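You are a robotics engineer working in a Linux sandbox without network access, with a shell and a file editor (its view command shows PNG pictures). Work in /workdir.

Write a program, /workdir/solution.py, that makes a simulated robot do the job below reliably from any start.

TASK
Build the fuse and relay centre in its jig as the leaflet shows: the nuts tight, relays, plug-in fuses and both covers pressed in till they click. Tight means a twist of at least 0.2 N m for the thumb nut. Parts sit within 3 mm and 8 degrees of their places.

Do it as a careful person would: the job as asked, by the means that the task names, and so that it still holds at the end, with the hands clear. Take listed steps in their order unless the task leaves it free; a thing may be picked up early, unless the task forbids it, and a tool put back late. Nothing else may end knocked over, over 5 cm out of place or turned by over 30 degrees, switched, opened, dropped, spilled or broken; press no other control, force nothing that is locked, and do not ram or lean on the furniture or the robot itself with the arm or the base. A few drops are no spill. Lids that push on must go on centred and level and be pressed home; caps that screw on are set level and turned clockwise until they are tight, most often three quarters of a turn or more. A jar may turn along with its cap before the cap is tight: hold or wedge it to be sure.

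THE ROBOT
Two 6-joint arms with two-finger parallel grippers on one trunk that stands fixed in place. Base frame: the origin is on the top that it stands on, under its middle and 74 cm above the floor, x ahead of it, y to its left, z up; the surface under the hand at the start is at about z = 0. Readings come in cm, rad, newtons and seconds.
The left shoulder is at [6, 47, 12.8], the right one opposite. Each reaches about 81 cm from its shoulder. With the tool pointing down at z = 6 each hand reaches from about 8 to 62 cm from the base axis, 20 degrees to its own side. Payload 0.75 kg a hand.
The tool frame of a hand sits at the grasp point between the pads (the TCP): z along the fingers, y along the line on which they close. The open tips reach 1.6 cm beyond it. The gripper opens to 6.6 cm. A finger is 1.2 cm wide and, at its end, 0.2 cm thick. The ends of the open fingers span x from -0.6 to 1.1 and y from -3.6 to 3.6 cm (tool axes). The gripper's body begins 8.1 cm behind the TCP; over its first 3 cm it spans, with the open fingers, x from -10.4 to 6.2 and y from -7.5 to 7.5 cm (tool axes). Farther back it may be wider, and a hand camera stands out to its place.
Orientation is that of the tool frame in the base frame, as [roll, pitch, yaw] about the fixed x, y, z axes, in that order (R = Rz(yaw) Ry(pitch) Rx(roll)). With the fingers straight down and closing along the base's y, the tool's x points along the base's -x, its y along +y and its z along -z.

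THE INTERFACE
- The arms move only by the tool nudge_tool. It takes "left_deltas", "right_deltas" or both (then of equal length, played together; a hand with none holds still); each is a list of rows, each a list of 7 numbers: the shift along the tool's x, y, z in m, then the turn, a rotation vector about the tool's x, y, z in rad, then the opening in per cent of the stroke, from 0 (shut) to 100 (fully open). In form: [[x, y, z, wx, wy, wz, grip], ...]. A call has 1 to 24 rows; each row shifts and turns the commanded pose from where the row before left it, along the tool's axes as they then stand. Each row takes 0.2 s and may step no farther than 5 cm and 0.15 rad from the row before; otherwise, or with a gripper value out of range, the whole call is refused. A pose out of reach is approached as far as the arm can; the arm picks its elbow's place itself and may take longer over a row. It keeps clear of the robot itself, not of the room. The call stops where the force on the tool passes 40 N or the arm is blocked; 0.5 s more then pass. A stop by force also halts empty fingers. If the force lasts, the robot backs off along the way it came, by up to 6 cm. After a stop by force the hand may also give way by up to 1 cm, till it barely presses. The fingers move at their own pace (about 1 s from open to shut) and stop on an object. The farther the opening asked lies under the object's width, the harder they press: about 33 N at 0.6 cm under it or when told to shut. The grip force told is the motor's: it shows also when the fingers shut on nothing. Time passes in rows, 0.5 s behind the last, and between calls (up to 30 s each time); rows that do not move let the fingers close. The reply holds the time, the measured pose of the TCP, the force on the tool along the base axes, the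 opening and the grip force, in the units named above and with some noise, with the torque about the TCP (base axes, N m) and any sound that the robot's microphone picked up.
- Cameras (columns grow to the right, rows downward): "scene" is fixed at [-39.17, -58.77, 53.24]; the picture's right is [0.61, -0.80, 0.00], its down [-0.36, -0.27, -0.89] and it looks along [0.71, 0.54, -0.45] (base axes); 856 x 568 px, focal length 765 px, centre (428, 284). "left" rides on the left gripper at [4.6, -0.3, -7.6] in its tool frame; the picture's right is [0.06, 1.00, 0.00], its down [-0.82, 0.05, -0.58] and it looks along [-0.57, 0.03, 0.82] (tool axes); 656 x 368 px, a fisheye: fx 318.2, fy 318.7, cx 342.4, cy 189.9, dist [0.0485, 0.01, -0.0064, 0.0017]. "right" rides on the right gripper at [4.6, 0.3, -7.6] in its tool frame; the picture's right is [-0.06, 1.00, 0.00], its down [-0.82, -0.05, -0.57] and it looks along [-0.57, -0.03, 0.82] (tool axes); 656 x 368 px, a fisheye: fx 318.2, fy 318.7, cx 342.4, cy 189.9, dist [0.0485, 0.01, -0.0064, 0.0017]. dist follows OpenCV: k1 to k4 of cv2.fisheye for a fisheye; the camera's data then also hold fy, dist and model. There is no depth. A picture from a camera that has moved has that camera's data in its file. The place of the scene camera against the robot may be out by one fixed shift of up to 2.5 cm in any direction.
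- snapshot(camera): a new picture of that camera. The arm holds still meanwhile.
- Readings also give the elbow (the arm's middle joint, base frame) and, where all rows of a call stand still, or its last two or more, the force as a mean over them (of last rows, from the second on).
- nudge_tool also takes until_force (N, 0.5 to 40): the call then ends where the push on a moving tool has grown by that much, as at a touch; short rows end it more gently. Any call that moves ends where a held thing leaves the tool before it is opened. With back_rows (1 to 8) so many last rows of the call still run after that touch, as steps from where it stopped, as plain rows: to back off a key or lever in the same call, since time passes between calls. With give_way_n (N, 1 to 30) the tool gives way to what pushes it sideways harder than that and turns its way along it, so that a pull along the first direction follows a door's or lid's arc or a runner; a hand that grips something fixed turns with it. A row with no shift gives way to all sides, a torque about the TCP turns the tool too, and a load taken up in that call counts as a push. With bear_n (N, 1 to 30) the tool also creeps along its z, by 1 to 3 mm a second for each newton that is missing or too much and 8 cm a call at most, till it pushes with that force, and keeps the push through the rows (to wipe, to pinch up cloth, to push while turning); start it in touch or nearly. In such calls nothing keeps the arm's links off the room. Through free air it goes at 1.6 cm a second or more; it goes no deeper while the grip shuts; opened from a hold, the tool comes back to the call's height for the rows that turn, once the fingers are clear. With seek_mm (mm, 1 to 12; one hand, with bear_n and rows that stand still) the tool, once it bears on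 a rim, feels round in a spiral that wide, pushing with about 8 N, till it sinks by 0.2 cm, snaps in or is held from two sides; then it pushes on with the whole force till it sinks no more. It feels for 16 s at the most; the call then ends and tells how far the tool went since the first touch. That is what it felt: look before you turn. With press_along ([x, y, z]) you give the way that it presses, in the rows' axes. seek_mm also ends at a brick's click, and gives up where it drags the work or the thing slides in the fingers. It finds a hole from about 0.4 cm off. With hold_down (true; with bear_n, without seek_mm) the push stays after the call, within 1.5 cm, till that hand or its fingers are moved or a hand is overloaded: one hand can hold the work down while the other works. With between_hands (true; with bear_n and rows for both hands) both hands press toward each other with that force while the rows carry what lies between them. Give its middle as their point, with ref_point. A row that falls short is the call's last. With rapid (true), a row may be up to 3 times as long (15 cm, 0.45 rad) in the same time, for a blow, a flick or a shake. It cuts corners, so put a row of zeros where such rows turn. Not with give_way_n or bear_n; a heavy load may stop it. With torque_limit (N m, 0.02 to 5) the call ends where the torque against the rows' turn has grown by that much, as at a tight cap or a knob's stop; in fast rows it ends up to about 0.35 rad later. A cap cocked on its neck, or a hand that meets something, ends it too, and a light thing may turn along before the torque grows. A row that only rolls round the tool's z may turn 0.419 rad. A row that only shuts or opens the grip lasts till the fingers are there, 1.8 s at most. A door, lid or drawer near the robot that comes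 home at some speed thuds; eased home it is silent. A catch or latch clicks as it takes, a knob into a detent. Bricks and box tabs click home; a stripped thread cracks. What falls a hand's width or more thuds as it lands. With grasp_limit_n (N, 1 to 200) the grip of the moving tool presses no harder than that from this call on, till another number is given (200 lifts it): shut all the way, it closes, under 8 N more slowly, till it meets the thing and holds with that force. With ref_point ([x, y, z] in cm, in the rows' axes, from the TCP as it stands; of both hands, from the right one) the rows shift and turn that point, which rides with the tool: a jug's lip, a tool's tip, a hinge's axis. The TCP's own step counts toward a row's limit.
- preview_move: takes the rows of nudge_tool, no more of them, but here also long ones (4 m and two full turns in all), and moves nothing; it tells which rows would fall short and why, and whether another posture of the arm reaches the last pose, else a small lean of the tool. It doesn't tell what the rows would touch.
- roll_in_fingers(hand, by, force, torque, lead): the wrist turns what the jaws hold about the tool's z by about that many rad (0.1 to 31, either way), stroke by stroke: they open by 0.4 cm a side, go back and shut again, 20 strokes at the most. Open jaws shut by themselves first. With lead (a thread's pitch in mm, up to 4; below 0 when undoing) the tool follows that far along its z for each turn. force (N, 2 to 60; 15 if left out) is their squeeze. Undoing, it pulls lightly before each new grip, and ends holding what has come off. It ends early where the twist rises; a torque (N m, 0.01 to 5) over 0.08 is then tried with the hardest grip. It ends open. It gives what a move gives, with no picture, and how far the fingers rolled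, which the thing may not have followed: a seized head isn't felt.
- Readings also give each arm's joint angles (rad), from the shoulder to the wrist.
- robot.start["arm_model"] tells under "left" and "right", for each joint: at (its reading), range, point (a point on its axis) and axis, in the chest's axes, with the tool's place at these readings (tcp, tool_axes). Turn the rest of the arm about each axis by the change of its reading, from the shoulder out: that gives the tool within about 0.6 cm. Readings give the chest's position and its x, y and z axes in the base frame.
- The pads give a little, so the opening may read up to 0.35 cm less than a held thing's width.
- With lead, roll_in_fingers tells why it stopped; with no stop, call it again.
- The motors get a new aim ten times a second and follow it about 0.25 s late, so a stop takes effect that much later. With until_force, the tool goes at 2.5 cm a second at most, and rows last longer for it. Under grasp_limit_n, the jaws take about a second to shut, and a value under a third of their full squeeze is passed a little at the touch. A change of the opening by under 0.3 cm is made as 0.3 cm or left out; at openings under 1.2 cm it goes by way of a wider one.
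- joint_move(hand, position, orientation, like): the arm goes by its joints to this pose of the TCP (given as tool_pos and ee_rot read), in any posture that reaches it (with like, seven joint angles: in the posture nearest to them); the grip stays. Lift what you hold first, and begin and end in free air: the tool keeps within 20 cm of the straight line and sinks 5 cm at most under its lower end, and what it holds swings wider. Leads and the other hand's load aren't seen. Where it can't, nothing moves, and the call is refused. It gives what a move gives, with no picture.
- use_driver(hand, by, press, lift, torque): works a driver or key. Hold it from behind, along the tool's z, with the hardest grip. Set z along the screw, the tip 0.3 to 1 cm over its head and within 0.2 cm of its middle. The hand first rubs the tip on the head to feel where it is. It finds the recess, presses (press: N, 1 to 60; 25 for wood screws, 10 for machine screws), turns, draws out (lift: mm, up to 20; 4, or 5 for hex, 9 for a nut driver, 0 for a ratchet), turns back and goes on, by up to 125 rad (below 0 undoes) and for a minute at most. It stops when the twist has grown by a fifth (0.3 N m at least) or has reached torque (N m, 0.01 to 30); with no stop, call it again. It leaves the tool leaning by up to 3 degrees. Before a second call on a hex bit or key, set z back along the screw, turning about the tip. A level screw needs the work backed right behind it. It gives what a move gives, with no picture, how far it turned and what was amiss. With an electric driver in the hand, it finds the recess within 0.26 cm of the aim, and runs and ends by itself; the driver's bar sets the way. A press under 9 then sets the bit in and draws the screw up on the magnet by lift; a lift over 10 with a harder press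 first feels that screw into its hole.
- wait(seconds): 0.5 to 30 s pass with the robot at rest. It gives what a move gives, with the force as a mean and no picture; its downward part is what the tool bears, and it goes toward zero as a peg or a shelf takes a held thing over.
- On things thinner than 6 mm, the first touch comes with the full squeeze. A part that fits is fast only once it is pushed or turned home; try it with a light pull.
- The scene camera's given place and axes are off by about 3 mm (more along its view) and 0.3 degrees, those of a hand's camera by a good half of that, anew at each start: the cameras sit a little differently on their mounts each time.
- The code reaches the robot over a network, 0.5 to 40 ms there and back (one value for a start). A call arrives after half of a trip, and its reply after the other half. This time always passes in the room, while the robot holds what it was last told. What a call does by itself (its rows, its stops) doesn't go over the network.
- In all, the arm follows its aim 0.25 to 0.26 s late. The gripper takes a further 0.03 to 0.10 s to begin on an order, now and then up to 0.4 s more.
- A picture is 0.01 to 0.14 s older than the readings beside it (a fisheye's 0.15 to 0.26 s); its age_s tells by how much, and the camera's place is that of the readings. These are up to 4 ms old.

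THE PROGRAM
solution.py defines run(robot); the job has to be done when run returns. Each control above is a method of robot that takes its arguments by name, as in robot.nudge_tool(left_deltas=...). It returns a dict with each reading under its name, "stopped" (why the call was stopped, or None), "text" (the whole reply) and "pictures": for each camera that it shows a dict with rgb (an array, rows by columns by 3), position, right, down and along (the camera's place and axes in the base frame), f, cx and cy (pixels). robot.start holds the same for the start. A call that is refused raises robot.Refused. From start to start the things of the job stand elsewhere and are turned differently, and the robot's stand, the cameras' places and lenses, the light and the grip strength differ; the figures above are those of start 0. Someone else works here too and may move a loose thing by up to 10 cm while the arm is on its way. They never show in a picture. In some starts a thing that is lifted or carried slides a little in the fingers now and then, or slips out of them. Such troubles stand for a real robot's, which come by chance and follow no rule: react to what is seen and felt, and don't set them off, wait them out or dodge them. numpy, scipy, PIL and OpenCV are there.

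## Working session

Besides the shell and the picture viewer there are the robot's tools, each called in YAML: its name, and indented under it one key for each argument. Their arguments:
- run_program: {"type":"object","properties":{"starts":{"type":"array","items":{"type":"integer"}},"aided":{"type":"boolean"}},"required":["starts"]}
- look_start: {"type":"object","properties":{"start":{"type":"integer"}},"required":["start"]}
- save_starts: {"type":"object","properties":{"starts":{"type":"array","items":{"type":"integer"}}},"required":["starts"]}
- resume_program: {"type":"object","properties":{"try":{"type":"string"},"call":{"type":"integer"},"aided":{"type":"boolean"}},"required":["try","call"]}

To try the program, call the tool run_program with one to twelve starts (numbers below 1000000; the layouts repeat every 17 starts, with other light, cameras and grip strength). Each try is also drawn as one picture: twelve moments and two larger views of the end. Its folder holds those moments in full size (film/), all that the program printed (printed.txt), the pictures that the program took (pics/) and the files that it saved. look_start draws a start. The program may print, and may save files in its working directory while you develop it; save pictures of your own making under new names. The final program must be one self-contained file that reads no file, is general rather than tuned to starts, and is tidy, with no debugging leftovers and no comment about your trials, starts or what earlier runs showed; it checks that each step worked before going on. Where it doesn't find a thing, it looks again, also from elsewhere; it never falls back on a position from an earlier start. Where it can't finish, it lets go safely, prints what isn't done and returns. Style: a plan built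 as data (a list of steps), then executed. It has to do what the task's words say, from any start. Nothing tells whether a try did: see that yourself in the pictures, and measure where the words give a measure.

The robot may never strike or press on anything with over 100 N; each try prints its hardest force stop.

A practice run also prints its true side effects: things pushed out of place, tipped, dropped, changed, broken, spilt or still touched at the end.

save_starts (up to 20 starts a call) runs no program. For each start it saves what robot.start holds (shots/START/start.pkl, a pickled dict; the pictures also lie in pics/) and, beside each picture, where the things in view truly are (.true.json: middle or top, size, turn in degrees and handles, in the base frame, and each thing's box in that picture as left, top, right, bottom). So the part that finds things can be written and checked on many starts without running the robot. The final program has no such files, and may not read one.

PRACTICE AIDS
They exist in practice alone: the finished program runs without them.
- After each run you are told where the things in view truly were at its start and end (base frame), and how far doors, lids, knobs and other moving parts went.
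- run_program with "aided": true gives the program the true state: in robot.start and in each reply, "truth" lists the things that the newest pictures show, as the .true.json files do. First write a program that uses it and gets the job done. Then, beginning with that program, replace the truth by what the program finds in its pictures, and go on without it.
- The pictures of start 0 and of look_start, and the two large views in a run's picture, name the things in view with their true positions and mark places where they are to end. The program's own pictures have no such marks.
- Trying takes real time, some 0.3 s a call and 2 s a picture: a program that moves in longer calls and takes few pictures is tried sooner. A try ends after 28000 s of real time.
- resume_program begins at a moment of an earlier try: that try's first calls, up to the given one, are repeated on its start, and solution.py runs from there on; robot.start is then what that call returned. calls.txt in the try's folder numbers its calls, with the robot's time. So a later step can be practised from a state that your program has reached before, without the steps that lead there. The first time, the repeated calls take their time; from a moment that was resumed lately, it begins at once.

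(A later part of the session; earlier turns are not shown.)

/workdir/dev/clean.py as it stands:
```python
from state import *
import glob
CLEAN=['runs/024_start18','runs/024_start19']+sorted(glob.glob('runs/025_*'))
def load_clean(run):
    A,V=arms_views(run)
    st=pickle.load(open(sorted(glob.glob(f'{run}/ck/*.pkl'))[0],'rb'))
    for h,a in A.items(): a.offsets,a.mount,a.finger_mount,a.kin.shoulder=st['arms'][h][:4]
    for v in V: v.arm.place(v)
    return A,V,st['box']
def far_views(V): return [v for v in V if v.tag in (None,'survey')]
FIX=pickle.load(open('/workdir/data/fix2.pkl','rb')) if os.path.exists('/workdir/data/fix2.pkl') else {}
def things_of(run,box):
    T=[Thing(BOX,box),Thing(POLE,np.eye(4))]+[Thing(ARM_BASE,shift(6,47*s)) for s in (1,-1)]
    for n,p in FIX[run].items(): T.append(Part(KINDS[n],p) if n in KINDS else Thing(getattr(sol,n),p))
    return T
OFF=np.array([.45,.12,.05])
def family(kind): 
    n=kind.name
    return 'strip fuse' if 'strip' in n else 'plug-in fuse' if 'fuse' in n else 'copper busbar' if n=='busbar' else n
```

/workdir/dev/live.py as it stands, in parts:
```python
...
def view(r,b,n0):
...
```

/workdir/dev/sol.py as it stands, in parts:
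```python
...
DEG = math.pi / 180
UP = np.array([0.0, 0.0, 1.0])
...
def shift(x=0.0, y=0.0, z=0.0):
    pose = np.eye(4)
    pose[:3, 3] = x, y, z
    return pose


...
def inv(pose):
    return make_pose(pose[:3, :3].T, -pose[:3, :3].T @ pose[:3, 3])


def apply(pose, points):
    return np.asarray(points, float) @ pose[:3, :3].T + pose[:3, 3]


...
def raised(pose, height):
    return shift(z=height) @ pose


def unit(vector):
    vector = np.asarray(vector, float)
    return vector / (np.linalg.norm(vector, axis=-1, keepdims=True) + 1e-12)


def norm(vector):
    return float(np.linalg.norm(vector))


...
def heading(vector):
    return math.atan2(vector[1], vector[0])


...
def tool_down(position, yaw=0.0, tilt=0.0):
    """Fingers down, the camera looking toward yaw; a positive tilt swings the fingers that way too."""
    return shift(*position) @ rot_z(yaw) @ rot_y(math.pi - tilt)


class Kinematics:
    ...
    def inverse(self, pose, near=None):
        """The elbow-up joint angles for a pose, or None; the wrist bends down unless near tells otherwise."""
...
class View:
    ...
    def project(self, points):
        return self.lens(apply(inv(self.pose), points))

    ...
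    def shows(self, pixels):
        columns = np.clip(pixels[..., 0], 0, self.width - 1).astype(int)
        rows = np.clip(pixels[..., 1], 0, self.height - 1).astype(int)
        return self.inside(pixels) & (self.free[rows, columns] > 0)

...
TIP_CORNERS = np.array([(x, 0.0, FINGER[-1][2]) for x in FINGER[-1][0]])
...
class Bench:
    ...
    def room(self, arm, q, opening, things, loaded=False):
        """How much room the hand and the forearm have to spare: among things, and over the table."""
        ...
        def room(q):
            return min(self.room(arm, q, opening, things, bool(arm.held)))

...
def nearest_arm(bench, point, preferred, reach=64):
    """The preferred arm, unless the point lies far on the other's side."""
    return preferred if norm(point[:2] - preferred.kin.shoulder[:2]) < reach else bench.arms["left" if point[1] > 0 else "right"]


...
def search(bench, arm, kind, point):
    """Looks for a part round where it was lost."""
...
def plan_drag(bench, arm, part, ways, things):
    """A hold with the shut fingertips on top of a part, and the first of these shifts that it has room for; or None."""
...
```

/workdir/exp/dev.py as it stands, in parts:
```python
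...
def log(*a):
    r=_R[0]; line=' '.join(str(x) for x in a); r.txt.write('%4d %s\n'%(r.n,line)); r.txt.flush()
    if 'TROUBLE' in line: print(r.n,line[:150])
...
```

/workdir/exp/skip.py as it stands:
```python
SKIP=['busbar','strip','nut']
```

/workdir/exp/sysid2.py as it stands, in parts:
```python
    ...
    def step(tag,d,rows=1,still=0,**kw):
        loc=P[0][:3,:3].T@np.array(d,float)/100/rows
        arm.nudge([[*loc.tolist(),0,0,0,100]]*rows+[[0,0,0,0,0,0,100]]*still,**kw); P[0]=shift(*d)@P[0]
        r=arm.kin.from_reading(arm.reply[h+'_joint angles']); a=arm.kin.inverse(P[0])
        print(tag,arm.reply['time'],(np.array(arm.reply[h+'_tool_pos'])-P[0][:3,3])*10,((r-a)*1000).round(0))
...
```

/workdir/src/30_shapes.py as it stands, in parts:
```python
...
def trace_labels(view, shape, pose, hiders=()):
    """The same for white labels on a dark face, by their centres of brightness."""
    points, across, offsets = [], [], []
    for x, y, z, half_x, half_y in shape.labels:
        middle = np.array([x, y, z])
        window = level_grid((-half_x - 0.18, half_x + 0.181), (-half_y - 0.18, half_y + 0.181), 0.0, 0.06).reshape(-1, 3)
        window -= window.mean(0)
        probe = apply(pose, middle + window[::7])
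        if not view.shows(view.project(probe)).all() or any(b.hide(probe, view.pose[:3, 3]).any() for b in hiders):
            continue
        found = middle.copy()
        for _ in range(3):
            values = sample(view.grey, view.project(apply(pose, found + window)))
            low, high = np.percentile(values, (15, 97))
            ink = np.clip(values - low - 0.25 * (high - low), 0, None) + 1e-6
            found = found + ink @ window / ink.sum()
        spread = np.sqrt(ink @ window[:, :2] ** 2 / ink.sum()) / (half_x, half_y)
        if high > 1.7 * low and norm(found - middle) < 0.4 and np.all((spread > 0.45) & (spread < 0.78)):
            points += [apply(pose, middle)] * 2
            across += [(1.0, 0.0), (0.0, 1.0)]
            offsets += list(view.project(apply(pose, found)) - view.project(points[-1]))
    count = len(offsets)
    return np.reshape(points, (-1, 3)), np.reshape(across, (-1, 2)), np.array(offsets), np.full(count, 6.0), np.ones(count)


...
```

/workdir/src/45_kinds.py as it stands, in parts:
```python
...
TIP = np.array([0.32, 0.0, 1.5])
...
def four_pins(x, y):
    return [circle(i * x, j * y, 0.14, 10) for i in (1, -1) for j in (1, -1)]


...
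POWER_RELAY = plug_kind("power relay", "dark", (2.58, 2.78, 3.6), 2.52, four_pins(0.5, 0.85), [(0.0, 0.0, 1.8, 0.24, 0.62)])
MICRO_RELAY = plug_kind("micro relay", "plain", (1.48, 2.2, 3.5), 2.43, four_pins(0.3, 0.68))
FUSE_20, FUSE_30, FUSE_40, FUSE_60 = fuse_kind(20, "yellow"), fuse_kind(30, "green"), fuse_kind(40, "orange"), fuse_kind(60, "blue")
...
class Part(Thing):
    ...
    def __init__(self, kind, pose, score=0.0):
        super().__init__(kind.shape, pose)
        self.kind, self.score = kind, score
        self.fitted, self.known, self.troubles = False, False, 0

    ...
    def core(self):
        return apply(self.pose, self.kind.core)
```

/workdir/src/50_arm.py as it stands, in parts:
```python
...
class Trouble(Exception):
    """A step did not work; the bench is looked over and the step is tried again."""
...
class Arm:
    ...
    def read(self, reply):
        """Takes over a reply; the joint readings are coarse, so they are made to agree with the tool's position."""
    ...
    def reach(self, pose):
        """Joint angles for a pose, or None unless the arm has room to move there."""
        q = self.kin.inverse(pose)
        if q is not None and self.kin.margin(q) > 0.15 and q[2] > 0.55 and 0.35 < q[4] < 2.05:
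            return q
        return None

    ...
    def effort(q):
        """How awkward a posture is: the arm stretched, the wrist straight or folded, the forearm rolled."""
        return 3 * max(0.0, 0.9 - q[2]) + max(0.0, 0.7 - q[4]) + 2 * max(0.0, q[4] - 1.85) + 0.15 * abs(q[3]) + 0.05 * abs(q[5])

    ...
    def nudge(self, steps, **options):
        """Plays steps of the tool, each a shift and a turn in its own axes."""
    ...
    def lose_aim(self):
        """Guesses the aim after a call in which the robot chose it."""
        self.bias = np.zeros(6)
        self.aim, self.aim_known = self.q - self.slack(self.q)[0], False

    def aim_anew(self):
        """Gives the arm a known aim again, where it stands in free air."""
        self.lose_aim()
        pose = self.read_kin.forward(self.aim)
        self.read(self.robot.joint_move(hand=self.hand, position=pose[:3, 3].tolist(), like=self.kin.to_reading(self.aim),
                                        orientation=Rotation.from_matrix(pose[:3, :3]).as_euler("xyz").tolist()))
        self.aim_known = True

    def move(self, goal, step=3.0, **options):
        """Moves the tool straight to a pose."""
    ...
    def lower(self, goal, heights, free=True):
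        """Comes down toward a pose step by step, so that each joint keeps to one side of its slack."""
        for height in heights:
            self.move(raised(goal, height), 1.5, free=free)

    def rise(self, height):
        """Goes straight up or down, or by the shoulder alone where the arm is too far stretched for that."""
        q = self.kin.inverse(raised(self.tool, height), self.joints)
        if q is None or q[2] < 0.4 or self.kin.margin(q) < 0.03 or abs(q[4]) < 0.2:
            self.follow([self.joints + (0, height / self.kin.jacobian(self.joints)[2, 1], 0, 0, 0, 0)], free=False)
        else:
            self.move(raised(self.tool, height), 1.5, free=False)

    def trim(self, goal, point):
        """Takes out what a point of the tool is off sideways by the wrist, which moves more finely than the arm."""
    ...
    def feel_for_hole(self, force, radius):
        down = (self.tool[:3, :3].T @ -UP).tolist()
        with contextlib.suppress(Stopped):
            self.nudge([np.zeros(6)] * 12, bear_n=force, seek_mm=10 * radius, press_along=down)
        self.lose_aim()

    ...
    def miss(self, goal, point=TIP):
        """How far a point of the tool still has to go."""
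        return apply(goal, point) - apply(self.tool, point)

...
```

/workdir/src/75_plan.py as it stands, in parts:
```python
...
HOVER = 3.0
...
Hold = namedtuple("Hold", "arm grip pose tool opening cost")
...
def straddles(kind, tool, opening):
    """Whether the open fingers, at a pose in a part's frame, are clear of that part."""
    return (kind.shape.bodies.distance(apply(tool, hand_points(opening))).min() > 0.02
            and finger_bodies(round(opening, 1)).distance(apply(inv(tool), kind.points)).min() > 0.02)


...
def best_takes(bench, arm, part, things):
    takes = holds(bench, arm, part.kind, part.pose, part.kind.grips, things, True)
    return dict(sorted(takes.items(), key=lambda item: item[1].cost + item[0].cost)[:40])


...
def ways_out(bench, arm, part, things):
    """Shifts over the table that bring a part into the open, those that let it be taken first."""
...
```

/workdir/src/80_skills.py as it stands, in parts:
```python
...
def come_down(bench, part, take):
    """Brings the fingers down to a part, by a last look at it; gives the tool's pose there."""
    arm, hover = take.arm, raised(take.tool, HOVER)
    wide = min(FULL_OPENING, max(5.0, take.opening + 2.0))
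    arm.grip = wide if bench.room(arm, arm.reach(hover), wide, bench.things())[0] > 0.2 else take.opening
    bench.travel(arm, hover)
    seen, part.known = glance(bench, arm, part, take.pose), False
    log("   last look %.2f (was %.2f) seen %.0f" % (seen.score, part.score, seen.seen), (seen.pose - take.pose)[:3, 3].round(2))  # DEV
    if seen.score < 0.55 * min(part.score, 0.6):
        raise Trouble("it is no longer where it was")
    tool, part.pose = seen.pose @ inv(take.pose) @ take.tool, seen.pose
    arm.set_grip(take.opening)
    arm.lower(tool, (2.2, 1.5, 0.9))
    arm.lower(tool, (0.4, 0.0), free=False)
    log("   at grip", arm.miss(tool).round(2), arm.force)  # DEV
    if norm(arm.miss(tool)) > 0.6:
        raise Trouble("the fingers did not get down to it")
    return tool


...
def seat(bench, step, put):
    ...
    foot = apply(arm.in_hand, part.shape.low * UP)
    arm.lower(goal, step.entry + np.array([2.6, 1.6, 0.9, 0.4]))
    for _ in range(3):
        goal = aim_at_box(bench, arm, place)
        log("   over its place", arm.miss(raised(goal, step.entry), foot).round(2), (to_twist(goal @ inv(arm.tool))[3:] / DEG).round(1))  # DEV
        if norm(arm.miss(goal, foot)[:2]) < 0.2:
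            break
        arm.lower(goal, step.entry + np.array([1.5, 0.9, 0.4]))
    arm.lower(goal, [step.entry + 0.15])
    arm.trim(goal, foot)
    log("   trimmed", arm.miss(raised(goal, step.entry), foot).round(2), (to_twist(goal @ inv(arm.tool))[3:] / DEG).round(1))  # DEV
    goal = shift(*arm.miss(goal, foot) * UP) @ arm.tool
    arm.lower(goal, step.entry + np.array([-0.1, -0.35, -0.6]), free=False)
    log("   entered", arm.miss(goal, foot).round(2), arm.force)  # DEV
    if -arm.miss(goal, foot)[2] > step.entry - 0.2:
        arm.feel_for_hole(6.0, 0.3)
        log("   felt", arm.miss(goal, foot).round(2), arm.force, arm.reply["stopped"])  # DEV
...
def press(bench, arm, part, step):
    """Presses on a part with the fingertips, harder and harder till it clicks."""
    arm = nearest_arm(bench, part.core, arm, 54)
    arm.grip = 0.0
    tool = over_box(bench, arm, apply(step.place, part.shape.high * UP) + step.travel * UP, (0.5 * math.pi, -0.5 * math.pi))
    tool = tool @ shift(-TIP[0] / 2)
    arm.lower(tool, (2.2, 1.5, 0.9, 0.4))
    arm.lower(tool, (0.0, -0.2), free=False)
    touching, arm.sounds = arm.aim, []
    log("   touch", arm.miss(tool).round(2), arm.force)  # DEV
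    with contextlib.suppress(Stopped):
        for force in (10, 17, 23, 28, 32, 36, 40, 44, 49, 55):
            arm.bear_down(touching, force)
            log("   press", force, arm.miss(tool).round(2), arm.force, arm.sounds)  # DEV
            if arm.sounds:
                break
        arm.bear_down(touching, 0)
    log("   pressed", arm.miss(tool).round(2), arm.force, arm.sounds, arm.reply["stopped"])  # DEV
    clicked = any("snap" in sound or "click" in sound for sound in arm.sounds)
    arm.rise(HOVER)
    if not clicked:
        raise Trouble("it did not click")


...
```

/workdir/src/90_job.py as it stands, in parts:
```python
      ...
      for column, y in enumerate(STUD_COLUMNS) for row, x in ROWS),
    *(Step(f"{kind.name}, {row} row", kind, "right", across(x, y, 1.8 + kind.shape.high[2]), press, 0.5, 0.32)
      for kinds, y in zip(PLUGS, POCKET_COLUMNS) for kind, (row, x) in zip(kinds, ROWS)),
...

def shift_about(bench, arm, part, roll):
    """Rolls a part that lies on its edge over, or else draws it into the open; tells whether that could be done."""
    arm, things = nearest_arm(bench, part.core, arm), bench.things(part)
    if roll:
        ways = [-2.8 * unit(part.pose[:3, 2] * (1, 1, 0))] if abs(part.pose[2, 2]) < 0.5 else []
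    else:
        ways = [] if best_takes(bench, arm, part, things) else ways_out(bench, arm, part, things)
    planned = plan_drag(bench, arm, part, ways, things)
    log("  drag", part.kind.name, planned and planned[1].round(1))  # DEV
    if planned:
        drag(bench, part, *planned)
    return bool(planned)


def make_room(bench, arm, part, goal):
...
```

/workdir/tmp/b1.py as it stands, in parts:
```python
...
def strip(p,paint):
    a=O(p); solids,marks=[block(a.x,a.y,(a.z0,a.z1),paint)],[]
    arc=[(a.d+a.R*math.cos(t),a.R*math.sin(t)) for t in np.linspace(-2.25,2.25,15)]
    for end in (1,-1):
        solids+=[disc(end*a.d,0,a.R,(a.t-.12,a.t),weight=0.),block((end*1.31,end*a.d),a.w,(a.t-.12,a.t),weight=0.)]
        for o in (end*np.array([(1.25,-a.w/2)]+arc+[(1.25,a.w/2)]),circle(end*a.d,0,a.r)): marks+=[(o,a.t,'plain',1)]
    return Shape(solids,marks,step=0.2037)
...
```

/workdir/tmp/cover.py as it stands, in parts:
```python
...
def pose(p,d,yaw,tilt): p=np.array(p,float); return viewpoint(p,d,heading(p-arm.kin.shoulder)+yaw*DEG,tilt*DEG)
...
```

View /workdir/tmp/m.png

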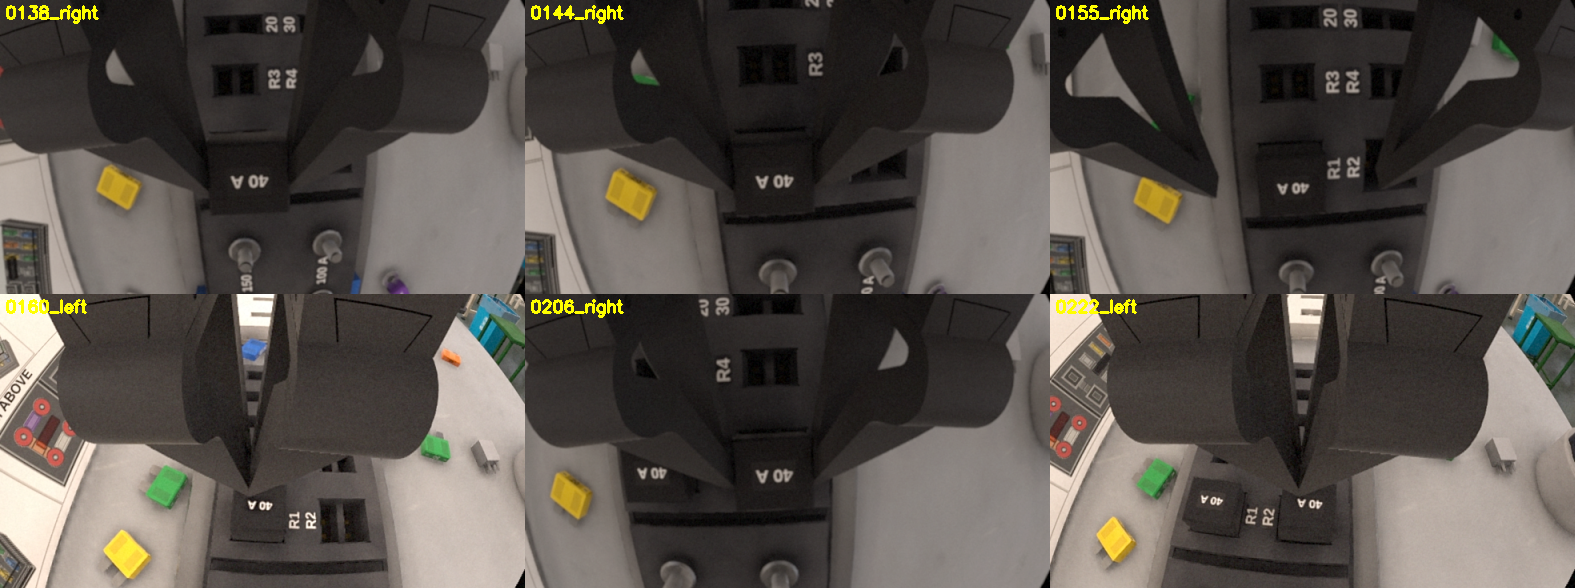

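```bash
cd /workdir; cat > dev/ed.py <<'EOF'
import re
def sub(f,a,b,n=1):
    f='/workdir/src/'+f if '/' not in f else f
    s=open(f).read(); assert s.count(a)>=1,(f,a); open(f,'w').write(s.replace(a,b,n))
def func(f,name,new,indent=''):
    """replace a whole def"""
    f='/workdir/src/'+f; s=open(f).read()
    m=re.search(rf'^{indent}def {name}\(.*?(?=^{indent}[^\s]|\Z)' if not indent else rf'^{indent}def {name}\(.*?(?=^{indent}[^\s]|^[^\s]|\Z)',s,re.S|re.M); assert m,name
    tail=re.search(r'\n*\Z',m.group(0)).group(0)
    open(f,'w').write(s[:m.start()]+(new.strip('\n')+tail if new else '')+s[m.end():])
EOF
python3 - <<'EOF'
import sys; sys.path.insert(0,'dev')
from ed import *
func('75_plan.py','plan_drag','''
def plan_push(bench, arm, part, ways, things, height):
    """A hold with the shut fingertips so high behind a part, and the first of these shifts that it has room for; or None."""
    def behind(way, yaw, tilt):
        tool = tool_down((0, 0, 0), heading(way) + yaw * DEG, tilt * DEG)
        tool[:3, 3] = *(part.core - apply(tool, TIP))[:2], height - apply(tool, TIP_CORNERS)[:, 2].min()
        while not straddles(part.kind, inv(part.pose) @ tool, 0.0):
            tool = shift(*-0.15 * unit(way)) @ tool
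        return shift(*-0.2 * unit(way)) @ tool

    def cost(tool):
        q = arm.reach(tool)
        among = bench.room(arm, q, 0.0, things)[0] if q is not None else -1.0
        return arm.effort(q) + 1 + tool[2, 2] + max(0.0, 1 - among) if among > 0 else math.inf

    for way in ways:
        tools = [behind(way, yaw, tilt) for yaw in range(0, 360, 30) for tilt in range(-30, 31, 15)]
        for tool in sorted(tools, key=lambda tool: cost(tool) - 2 * abs(tool[:3, 1] @ unit(way))):
            if all(cost(shift(*step) @ tool) < math.inf for step in (0 * UP, HOVER * UP, way / 2, way, way + HOVER * UP)):
                return Hold(arm, None, part.pose, tool, 0.0, 0.0), way
    return None
''')
func('80_skills.py','drag','''
def push(bench, part, hold, way):
    """Pushes a part over the table with the shut fingertips."""
    arm, tool = hold.arm, shift(*way) @ come_down(bench, part, hold)
    arm.move(shift(*0.3 * unit(way)) @ tool, 0.7, free=False)
    log("   pushed", arm.miss(tool).round(2), arm.force)  # DEV
    arm.move(shift(*-0.3 * unit(way)) @ arm.tool, free=False)
    arm.rise(HOVER)
    part.pose = shift(*way) @ part.pose
''')
func('90_job.py','shift_about','''
def shift_about(bench, arm, part, roll):
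    """Tips a part that lies on its edge over, or else pushes it into the open; tells whether that could be done."""
    arm, things = nearest_arm(bench, part.core, arm), bench.things(part)
    if roll:
        ways = [-1.5 * unit(part.pose[:3, 2] * (1, 1, 0))] if abs(part.pose[2, 2]) < 0.5 else []
    else:
        ways = [] if best_takes(bench, arm, part, things) else ways_out(bench, arm, part, things)
    planned = plan_push(bench, arm, part, ways, things, part.core[2] + 0.2 if roll else max(0.3, part.core[2] - 0.8))
    log("  push", part.kind.name, planned and planned[1].round(1))  # DEV
    if planned:
        push(bench, part, *planned)
    return bool(planned)
''')
sub('80_skills.py','''    if seen.score < 0.55 * min(part.score, 0.6):
        raise Trouble("it is no longer where it was")
    tool, part.pose = seen.pose @ inv(take.pose) @ take.tool, seen.pose
''','''    if seen.score > 0.55 * min(part.score, 0.6):
        part.pose = seen.pose
    elif part.lost_at is not None and norm(part.core - part.lost_at) < 0.5:
        part.pose = take.pose
    else:
        part.lost_at = part.core
        raise Trouble("it is no longer where it was")
    tool = part.pose @ inv(take.pose) @ take.tool
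''')
sub('45_kinds.py',"self.fitted, self.known, self.troubles = False, False, 0","self.fitted, self.known, self.troubles, self.lost_at = False, False, 0, None")
sub('45_kinds.py',"four_pins(0.3, 0.68))","four_pins(0.3, 0.68), [(0.0, 0.0, 1.75, 0.22, 0.56)])")
sub('30_shapes.py',"if high > 1.7 * low and","if high > 1.3 * low and")
sub('30_shapes.py','''        if not view.shows(view.project(probe)).all() or''','''        if unit(view.pose[:3, 3] - probe[0]) @ pose[:3, 2] < 0.3:
            continue
        if not view.shows(view.project(probe)).all() or''')
sub('30_shapes.py','The same for white labels on a dark face','The same for white labels on a darker face')
sub('50_arm.py','''            self.nudge([np.zeros(6)] * 12, bear_n=force, seek_mm=10 * radius, press_along=down)
        self.lose_aim()''','''            self.nudge([np.zeros(6)] * 12, bear_n=force, seek_mm=10 * radius, press_along=down)
        self.aim_anew()''')
sub('50_arm.py','"""Gives the arm a known aim again, where it stands in free air."""','"""Gives the arm a known aim again, where it stands."""')
sub('50_arm.py','''        q = self.kin.inverse(raised(self.tool, height), self.joints)
''','''        if not self.aim_known:
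            self.aim_anew()
        q = self.kin.inverse(raised(self.tool, height), self.joints)
''')
sub('80_skills.py','''    arm.lower(tool, (2.2, 1.5, 0.9, 0.4))
    arm.lower(tool, (0.0, -0.2), free=False)
    touching, arm.sounds = arm.aim, []
''','''    arm.lower(tool, (2.2, 1.5, 0.9, 0.5, 0.25))
    arm.trim(tool, TIP)
    tool, arm.sounds = shift(*arm.miss(tool) * UP) @ arm.tool, []
    arm.move(raised(tool, -step.travel), 0.2, free=False)
    touching = arm.aim
''')
sub('80_skills.py',"(10, 17, 23, 28, 32, 36, 40, 44, 49, 55)","(5, 10, 14, 18, 22, 26, 30, 35, 40, 46)")
sub('90_job.py',"press, 0.5, 0.32)","press, 0.42, 0.4)")
sub('80_skills.py',"arm.lower(goal, [step.entry + 0.15])","arm.lower(goal, [step.entry + 0.2])")
EOF
grep -n "drag" src/*.py dev/tplan.py; python3 dev/build.py exp/rec.py exp/dev.py exp/skip.py; cat dev/tplan.py; cat src/65_recognise.py src/63_spot.py
```

```text
dev/tplan.py:37:                d=plan_drag(b,a,p,ways,th); print('   drag',step.name,len(ways),d and (d[1].round(1),(angle_between(d[0].tool[:3,2],-UP)/DEG)),'%.1fs'%(time.time()-t0))
2312 lines
from clean import *
import time
def bench_of(run):
    f='data/stock_%s.pkl'%run.split('start')[1]
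    R,L=start_of(run); b=Bench(R); A,V,box=load_clean(run); b.arms=A; b.box=Thing(BOX,box)
    if not os.path.exists(f):
        t=time.time(); views=far_views(V); b.unknown=[]
        for shape, yaws in ((POCKET_TRAY, range(-90, 90, 3)), (PEG_TRAY, range(-90, 90, 3)), (LEAFLET, range(-40, 41, 2))):
            b.fixtures.append(Thing(shape, find_standing(views, shape, shape.solids[:1], b.things(), yaws).pose))
        find_covers(b,views); t1=time.time(); take_stock(b,views,[k for k in NEEDED if k not in COVERS]); t2=time.time()
        far=[(p.kind.name,p.pose.copy()) for p in b.parts]
        for p in b.parts:
            if p.kind in COVERS: continue
            cl=[v for v in V if v.tag and v.tag[0]=='close' and v.tag[1]==family(p.kind) and norm(np.array(v.tag[2])[:2]-p.pose[:2,3])<2.5]
            if len(cl)>=2:
                fit=recognise(cl[:3],p.kind,p.core,b.things(p))
                if fit.score>0.35: p.pose,p.score=fit.pose,fit.score
        print(run,'t %.0f %.0f'%(t1-t,t2-t1),'missing',[(k.name,n-sum(p.kind is k for p in b.parts)) for k,n in NEEDED.items() if sum(p.kind is k for p in b.parts)<n])
        pickle.dump(([t.pose for t in b.fixtures[3:]],[(p.kind.name,p.pose,p.score) for p in b.parts]),open(f,'wb'))
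    fx,ps=pickle.load(open(f,'rb')); b.unknown=[]
    b.fixtures=b.fixtures[:3]+[Thing(s,p) for s,p in zip((POCKET_TRAY,PEG_TRAY,LEAFLET),fx)]
    b.parts=[Part(KINDS[n],p,s) for n,p,s in ps]
    return b,V
if __name__=='__main__':
  for run in [r for r in CLEAN if len(sys.argv)<2 or r.split('start')[1] in sys.argv[1:]]:
    b,V=bench_of(run); t=time.time(); out=[]
    for step in PLAN:
        arm=b.arms[step.hand]; goal=raised(b.box.pose@step.place,step.travel); s=''
        c=b.loose(step.kind)
        if not c: out.append('?'); continue
        p=min(c,key=lambda p:norm(p.core-arm.kin.shoulder)); p0=p.pose
        for k in range(4):
            m=plan_move(b,p,goal,arm,b.things(p))
            if m is None or m.cost>NO_BETTER:
                a=nearest_arm(b,p.core,arm); th=b.things(p); t0=time.time()
                ways=[-2.8 * unit(p.pose[:3, 2] * (1, 1, 0))] if m else ways_out(b,a,p,th)
                d=plan_drag(b,a,p,ways,th); print('   drag',step.name,len(ways),d and (d[1].round(1),(angle_between(d[0].tool[:3,2],-UP)/DEG)),'%.1fs'%(time.time()-t0))
                if d is None: s+='X'; break
                s+='d'; p.pose=shift(*d[1])@p.pose
                if m: break
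                continue
            s+=('F%.1f'%m.cost if m.final else 's' if m.take.arm is arm else 'h'); p.pose=m.put.pose
            if m.final: break
        if 'F' not in s or len(s)>5: print('  ',step.name,s,p0[:3,3].round(1),'up',p0[2,:3].round(2))
        p.pose=b.box.pose@step.place; p.fitted=True; out.append(s)
    print(run[-2:],' '.join(out),'%.0fs'%(time.time()-t),flush=True)
# ---------------------------------------------------------------- telling how a part lies

LEVEL, LEANING = (0.5, 0.5, 0.4, 0.01, 0.01, 0.2), (0.4, 0.4, 0.4, 0.2, 0.2, 0.2)


def reaches_for(views, point, lengths):
    """Lengths at a point, as numbers of pixels."""
    scale = np.mean([view.focal[0] / norm(view.pose[:3, 3] - point) for view in views])
    return [max(2.0, round(2 * length * scale) / 2) for length in lengths]


def refit(views, kind, pose, hiders, spread=LEANING, lengths=(0.35, 0.2, 0.12, 0.08)):
    core = apply(pose, kind.core)
    return fit_shape(views, kind.shape, pose, shift(*core), spread, reaches_for(views, core, lengths), hiders)


def turn_between(kind, a, b):
    """The angle between two poses of a part, but for the turns that leave it the same."""
    traces = [np.trace(a[:3, :3].T @ b[:3, :3] @ turn[:3, :3]) for turn in kind.turns]
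    return math.acos(float(np.clip((max(traces) - 1) / 2, -1, 1)))


def leans(kind, pose):
    """How far a part leans from each of its ways to lie on a level top."""
    up = pose[2, :3] if len(kind.turns) <= 2 else np.array([math.hypot(*pose[2, :2]), 0.0, pose[2, 2]])
    return [min(angle_between(rest[2, :3] * sign, up) for sign in ((1, 1, 1), (-1, -1, 1))) for rest in kind.rests]


def oddness(kind, pose, things):
    """How far a part would have to reach into things, or to hover, to lie like this."""
    points = apply(pose, kind.points)
    if pose[2, 2] > 0.98 and any(norm(apply(inv(thing.pose), pose[:3, 3])[:2] - hole) < 0.6 for thing in things for hole in thing.shape.holes):
        return 0.0
    beside, below = clearance(things, points), float(points[:, 2].min())
    odd = max(0.0, -min(beside, below) - 0.15) + max(0.0, min(beside, below) - 0.25)
    return odd + (min(0.5, max(0.0, beside - 0.35)) if min(leans(kind, pose)) > 8 * DEG else 0.0)


def aligned(views, kind, pose, hiders):
    """The pictures, each shifted by the little that makes it agree with the others about a part."""
    shifted = [copy.copy(view) for view in views]
    for view in shifted:
        fit = refit([view], kind, pose, hiders, (0.12, 0.12, 0.03, 0.002, 0.002, 0.01), (0.25, 0.12))
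        view.pose = pose @ inv(fit.pose) @ view.pose
    return shifted


def recognise(pictures, kind, core, things):
    """The best fit of a kind of part about a place; its doubt is how well another way of lying fits, from 0 to 1."""
    things = [thing for thing in things if thing.near(core, 12)]
    hiders, views = [thing.bodies for thing in things if thing.shape.opaque], pictures

    def judged(fit):
        fit.worth = fit.seen * max(0.01, fit.score - 0.15) * math.exp(-0.5 * min(1.0, oddness(kind, fit.pose, things)))
        return fit

    def refined(poses, spread, count):
        rough = [judged(refit(views[:3], kind, pose, hiders, spread, (0.5, 0.25))) for pose in poses]
        chosen = []
        for fit in sorted(rough, key=lambda fit: -fit.worth):
            if len(chosen) < count and not any(turn_between(kind, fit.pose, other) < 15 * DEG for other in chosen):
                chosen.append(fit.pose)
        return [judged(refit(views, kind, pose, hiders)) for pose in chosen]

    def variants(pose):
        middle = shift(*apply(pose, kind.core))
        tipped = [middle @ rot_z(yaw * DEG) @ rot_x(0.4) @ rot_z(-yaw * DEG) @ inv(middle) @ pose for yaw in range(0, 360, 60)]
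        turned = [pose @ shift(*kind.core) @ turn @ shift(*-kind.core) for turn in QUARTER_TURNS]
        return tipped + turned + [pose @ shift(*offset) for offset in 0.8 * np.vstack([np.eye(3), -np.eye(3)])]

    seeds = [shift(*core) @ rot_z(yaw * DEG) @ rest @ shift(*-kind.core) for rest in kind.rests
             for yaw in np.arange(0, 360 / len(kind.turns) if abs(rest[2, 2]) > 0.99 else 360, 20)]
    fits = refined(seeds, LEVEL, 6)
    if max(fit.score for fit in fits) < 0.45:
        fits += refined([seed @ shift(*kind.core) @ tip @ shift(*-kind.core) for seed in seeds[:18]
                         for tip in (rot_y(0.45), rot_y(-0.45), rot_z(0.45), rot_z(-0.45))], LEANING, 5)
    for _ in range(3):
        best = max(fits, key=lambda fit: fit.worth)
        views = aligned(pictures, kind, best.pose, hiders)
        best = judged(refit(views, kind, best.pose, hiders, lengths=(0.12, 0.08)))
        fits = [best] + refined(variants(best.pose), LEANING, 5)
        if max(fit.worth for fit in fits) <= 1.03 * best.worth:
            break
    best = max(fits, key=lambda fit: fit.worth)
    best.doubt = max([fit.worth / (best.worth + 1e-6) for fit in fits if turn_between(kind, fit.pose, best.pose) > 30 * DEG] + [0.0])
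    return best
# Each paint's colour, as the logarithms of red over green and of green over blue.
HUES = {"red": (1.55, 0.1), "yellow": (0.2, 1.75), "orange": (0.76, 1.2), "copper": (0.67, 0.63),
        "green": (-1.12, 0.8), "blue": (-0.8, -0.73), "purple": (0.6, -0.95)}
# Each grey paint: the logarithm of its brightness against the table's, how far that may be off,
# how much lighter it is than a ring round it, and that ring's radius.
GREYS = {"dark": (-1.6, 0.9, -0.7, 2.5), "plain": (0.05, 0.5, 0.15, 1.7), "bright": (0.4, 0.5, 0.4, 1.7)}
LEVELS = (0.6, 1.4, 2.2, 3.1, 4.2, 5.2)


@functools.lru_cache(40)
def table_brightness(view):
    pixels = view.project(level_grid(*TABLE, 0.0, 2.0).reshape(-1, 3))
    return float(np.percentile(np.append(sample(view.grey, pixels[view.shows(pixels)]), 120.0), 60))


def tones(view, pixels):
    """At each pixel, the logarithms of red over green, of green over blue and of its brightness over the table's."""
    red, green, blue = np.moveaxis(np.log(sample(view.image, pixels) + 8), -1, 0)
    return red - green, green - blue, (red + green + blue) / 3 - math.log(table_brightness(view) + 8)


def likeness(paint, first, second, level):
    """How much such tones look like a colour (0 to 1); for the grey paints, how bright they are."""
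    if paint in GREYS:
        return level + np.maximum(np.abs(first), np.abs(second)) * (1.0 if paint == "dark" else -1.5)
    a, b = (part / math.hypot(*HUES[paint]) ** 2 for part in HUES[paint])
    along, across = a * first + b * second, b * first - a * second
    return np.clip(4 * along - 1.6, 0, 1) * np.clip(1.8 - 9 * np.abs(across), 0, 1) * np.clip(5 - 3 * along, 0, 1)


def stand_out(paint, middle, ring):
    """How well a spot stands out in a paint, from the likeness in its middle and on a ring round it."""
    if paint in HUES:
        return middle
    level, leeway, contrast, _ = GREYS[paint]
    lighter = np.clip((middle - np.array(list(ring))) / contrast, -1, 1).mean(0)
    return np.clip(lighter, 0, 1) ** 2 * np.clip(2 - 2 * np.abs(middle - level) / leeway, 0, 1)


def ring_for(paint):
    return circle(0, 0, GREYS[paint][3] if paint in GREYS else 1.7, 12)


def agreement(views, paint, place, things):
    """How well a spot stands out in those pictures in which nothing hides it."""
    points = place + np.c_[np.vstack([circle(0, 0, 0.55, 6), ring_for(paint)]), np.zeros(18)]
    hiders = [thing.bodies for thing in things if thing.shape.opaque and thing.near(place, 25)]
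    merits = []
    for view in views:
        pixels = view.project(points)
        if view.steepness(place) > 0.5 and view.shows(pixels[:6]).all():
            if not any(bodies.hide(points[:6], view.pose[:3, 3]).any() for bodies in hiders):
                values = likeness(paint, *tones(view, pixels))
                merits.append(stand_out(paint, values[:6].mean(), values[6:]))
    return float(sum(merits) / (len(merits) + 0.5))


def spots(views, kinds, things, region=TABLE):
    """Places where the pictures agree on something small in a kind's paint: (how well, kind, place), the best first."""
    step = 0.4
    grids = np.stack([level_grid(*region, level, step) for level in LEVELS])
    room = np.stack([cv2.resize(np.min([[thing.bodies.distance(row) for row in grid[::2, ::2]] for thing in things], axis=0),
                                grid.shape[1::-1]) for grid in grids])
    total, count = np.zeros((len(kinds),) + room.shape, np.float32), np.zeros(room.shape, np.float32)
    for view in views:
        for level, grid in enumerate(grids):
            pixels = view.project(grid)
            weight, seen = view.shows(pixels) & (view.steepness(grid) > 0.5), tones(view, pixels)
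            count[level] += weight
            for kind, own in zip(kinds, total):
                values = likeness(kind.paint, *seen)
                ring = (np.roll(values, offset, (0, 1)) for offset in np.round(ring_for(kind.paint) / step).astype(int))
                own[level] += weight * stand_out(kind.paint, cv2.GaussianBlur(values, (0, 0), 0.5 / step), ring)
    found = []
    for kind, own in zip(kinds, total):
        merit = ndimage.gaussian_filter(own / (count + 0.7), 0.5) * (room > 0.27 * np.min(kind.shape.high - kind.shape.low))
        peaks = (merit == ndimage.maximum_filter(merit, 7)) & (merit > 0.1)
        for place in grids[peaks][np.argsort(-merit[peaks])[:8]]:
            found.append((agreement(views, kind.paint, place, things), kind, place))
    return sorted(found, key=lambda spot: -spot[0])
```

```bash
cd /workdir; export OMP_NUM_THREADS=1 OPENBLAS_NUM_THREADS=1; python3 - <<'EOF'
import sys; sys.path.insert(0,'dev')
from ed import *
sub('dev/tplan.py',"d=plan_drag(b,a,p,ways,th)","d=plan_push(b,a,p,ways,th,p.core[2]+.2 if m else max(.3,p.core[2]-.8))")
sub('dev/tplan.py',"-2.8 *","-1.5 *")
EOF
(python3 dev/tplan.py 18 19 20 21 22 23 > tmp/p0.txt 2>&1 &  python3 dev/tplan.py 24 26 27 28 29 30 > tmp/p1.txt 2>&1; wait); cat tmp/p0.txt tmp/p1.txt | cut -c1-200
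```

```text
18 F0.8 F1.6 F0.2 sF0.1 F0.1 F0.2 sF0.1 sF1.7 sF1.8 F2.1 F2.5 sF2.1 sF2.2 sF2.1 sF2.2 F1.9 F2.6 F0.1 F0.1 7s
19 F0.8 F0.2 F0.6 sF0.2 F0.2 sF0.1 F0.2 sF1.5 sF1.7 sF1.7 F2.6 sF2.0 sF2.1 sF2.0 F1.6 sF2.0 sF2.1 F0.1 F0.1 12s
20 F0.6 F0.9 ? F2.8 F0.1 F0.2 F0.1 sF1.6 sF1.7 sF1.7 hF2.1 F2.4 F2.8 sF2.0 sF2.1 sF2.0 sF2.1 F0.1 F0.1 6s
   drag busbar 10 (array([ 3.8, -1.4,  0. ]), 30.00000000019847) 1.2s
   drag 30 A fuse, far row 10 (array([-3.1, -2.6,  0. ]), 30.00000000019847) 1.7s
   30 A fuse, far row dsF1.9 [21.2 -9.3  0.4] up [-1.   -0.01  0.  ]
21 dF0.4 F0.3 F0.5 F0.1 F0.2 sF0.1 F0.8 sF1.6 sF1.7 sF1.7 sF1.9 sF2.1 sF2.2 sF2.1 F2.1 dsF1.9 sF2.1 F0.1 F0.1 12s
22 F0.4 F0.5 F0.3 sF0.1 F0.2 F0.2 F0.2 F1.6 sF1.7 sF1.7 hF2.1 sF2.0 F2.8 sF2.0 sF2.2 sF2.0 sF2.1 F0.1 F0.2 8s
   drag 100 A strip fuse 10 None 3.3s
   100 A strip fuse X [28.4 35.   0.9] up [-0.   -0.09 -1.  ]
   drag 20 A fuse, far row 10 (array([1.9, 0.7, 0. ]), 15.000000000427692) 1.0s
   20 A fuse, far row dsF2.0 [ 36.9 -27.2   0.4] up [-1.    0.02 -0.  ]
23 F0.8 F0.4 X sF0.1 F0.2 F0.1 sF0.1 sF1.6 F2.4 F2.4 F1.9 dsF2.0 sF2.1 sF2.0 sF2.0 sF2.0 sF2.0 F0.1 F0.0 14s
   drag 30 A fuse, near row 10 (array([-1.2,  6.9,  0. ]), 30.00000000019847) 0.7s
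   30 A fuse, near row dsF2.2 [ 17.5 -40.    0.6] up [-1.    0.   -0.01]
   drag 60 A fuse, near row 10 (array([-1.9, -0.7,  0. ]), 30.000000000198483) 0.6s
   60 A fuse, near row dsF2.0 [ 65.1 -32.5  -0. ] up [-1.    0.01 -0.05]
24 F1.1 F0.2 F0.2 sF0.1 F0.2 F0.3 F0.2 F1.7 F1.7 sF1.8 sF1.9 sF2.1 dsF2.2 sF2.1 sF2.1 sF1.9 dsF2.0 F0.1 F0.1 10s
26 F0.6 F0.2 F0.9 F0.1 F0.2 sF0.1 F0.1 F1.7 F2.7 sF1.7 F2.7 sF2.0 sF2.1 sF2.0 sF2.1 sF2.0 F2.9 F0.1 F0.9 6s
27 F0.3 F0.2 F0.2 sF0.1 F0.1 F0.1 F0.2 F1.7 sF1.8 sF1.8 sF1.9 sF2.2 sF2.3 sF2.2 sF2.1 sF2.0 sF2.1 F0.1 F0.1 8s
   drag 30 A fuse, far row 10 (array([ 1. , -1.7,  0. ]), 15.000000000427692) 0.8s
   30 A fuse, far row dsF1.9 [ 60.2 -34.9   0.6] up [-1.    0.   -0.01]
28 F0.4 F0.2 F1.9 F0.1 F0.1 F0.3 F0.1 F1.4 sF1.7 sF1.7 F2.3 sF2.0 sF2.1 sF1.9 sF2.0 dsF1.9 F2.1 F0.1 F0.1 8s
   drag 60 A fuse, near row 10 (array([1.9, 0.7, 0. ]), 15.000000000427692) 1.4s
   60 A fuse, near row dsF2.1 [ 29.  -17.6   0.5] up [-1.    0.01 -0.02]
29 F0.4 sF0.2 F1.1 F0.2 sF0.1 F0.2 F0.1 sF1.6 sF1.7 sF1.8 sF1.9 sF2.0 sF2.1 sF2.0 sF2.1 sF2.0 dsF2.1 F0.0 F0.1 13s
   drag 150 A strip fuse 1 (array([0.2, 1.5, 0. ]), 0.00011459665254114654) 0.1s
   150 A strip fuse d [13.6 13.3  0.8] up [-0.    0.99 -0.13]
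30 F0.3 d F1.1 F0.2 F0.1 F0.2 F0.3 F0.6 sF1.8 F1.8 sF1.8 sF2.0 sF2.1 sF2.0 F2.1 sF2.0 sF2.0 F0.1 F0.2 9s
```

resume_program:
  try: "030_start0"
  call: 236
  aided: true

```text
start 0: the program crashed; ended at 553 s after 125 calls; force stops 0; side effects: none; picture: runs/031_start0/film.png
truly, at the start (base frame, cm): copper busbar middle [37.4, 42.6, 2.0], turned -53.0 degrees; strip fuse middle [18.1, 18.9, 0.7], turned -57.0 degrees; strip fuse middle [43.0, 19.3, 0.7], turned 100.0 degrees; power relay middle [40.2, -13.2, 1.5], turned 21.0 degrees; power relay middle [17.6, -14.7, 1.3], turned -61.0 degrees; micro relay middle [20.9, -5.7, 0.8], turned -111.0 degrees; micro relay middle [9.3, -3.5, 0.8], turned 91.0 degrees; plug-in fuse middle [44.0, -12.0, 0.5], turned 33.0 degrees; plug-in fuse middle [42.6, 6.3, 0.5], turned 58.0 degrees; plug-in fuse middle [40.8, 0.0, 0.5], turned -20.0 degrees; plug-in fuse middle [15.9, -5.3, 0.5], turned -105.0 degrees; plug-in fuse middle [4.8, -21.7, 0.5], turned -119.0 degrees; plug-in fuse middle [35.1, -18.1, 0.5], turned -27.0 degrees; thumb nut middle [41.4, 31.9, 1.9], turned 162.0 degrees; thumb nut middle [33.9, 48.7, 1.1], turned -123.0 degrees; thumb nut middle [9.7, 25.7, 1.1], turned -129.0 degrees
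truly, at the end (base frame, cm): copper busbar middle [37.4, 42.6, 2.0], turned -53.0 degrees; strip fuse middle [18.1, 18.9, 0.7], turned -57.0 degrees; strip fuse middle [43.0, 19.3, 0.7], turned 100.0 degrees; power relay middle [27.8, 3.2, 3.7], turned -90.0 degrees; power relay middle [33.0, 3.2, 3.7], turned -90.0 degrees; micro relay middle [37.7, -46.2, 0.8], turned 150.0 degrees; micro relay middle [33.0, -1.0, 3.7], turned -90.0 degrees; plug-in fuse middle [44.0, -12.0, 0.5], turned 33.0 degrees; plug-in fuse middle [42.6, 6.3, 0.5], turned 58.0 degrees; plug-in fuse middle [40.8, 0.0, 0.5], turned -20.0 degrees; plug-in fuse middle [15.9, -5.3, 0.5], turned -105.0 degrees; plug-in fuse middle [4.8, -21.7, 0.5], turned -119.0 degrees; plug-in fuse middle [35.1, -18.1, 0.5], turned -27.0 degrees; thumb nut middle [41.4, 31.9, 1.9], turned 162.0 degrees; thumb nut middle [33.9, 48.7, 1.1], turned -123.0 degrees; thumb nut middle [9.7, 25.7, 1.1], turned -129.0 degrees
Traceback (most recent call last):
  File "solution.py", line 2308, in run
    try: _run(r)
         ~~~~^^^
  File "solution.py", line 2229, in run
    done[step.name] = carry_out(bench, step)
                      ~~~~~~~~~^^^^^^^^^^^^^
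  File "solution.py", line 2201, in carry_out
    put = fetch(bench, step)
  File "solution.py", line 2152, in fetch
    pick(bench, part, move.take)
    ~~~~^^^^^^^^^^^^^^^^^^^^^^^^
  File "solution.py", line 1861, in pick
    arm, tool = take.arm, come_down(bench, part, take)
                          ~~~~~~~~~^^^^^^^^^^^^^^^^^^^
  File "solution.py", line 1834, in come_down
    elif part.lost_at is not None and norm(part.core - part.lost_at) < 0.5:
         ^^^^^^^^^^^^
AttributeError: 'Part' object has no attribute 'lost_at'

During handling of the above exception, another exception occurred:

Traceback (most recent call last):
  File "solution.py", line 2309, in run
    finally: print('END t=%.0f calls=%d cpu=%.0f real=%.0f'%(r.last['time'],r.n,time.process_time(),time.time()-r.t0))
                                                             ~~~~~~^^^^^^^^
KeyError: 'time'
```

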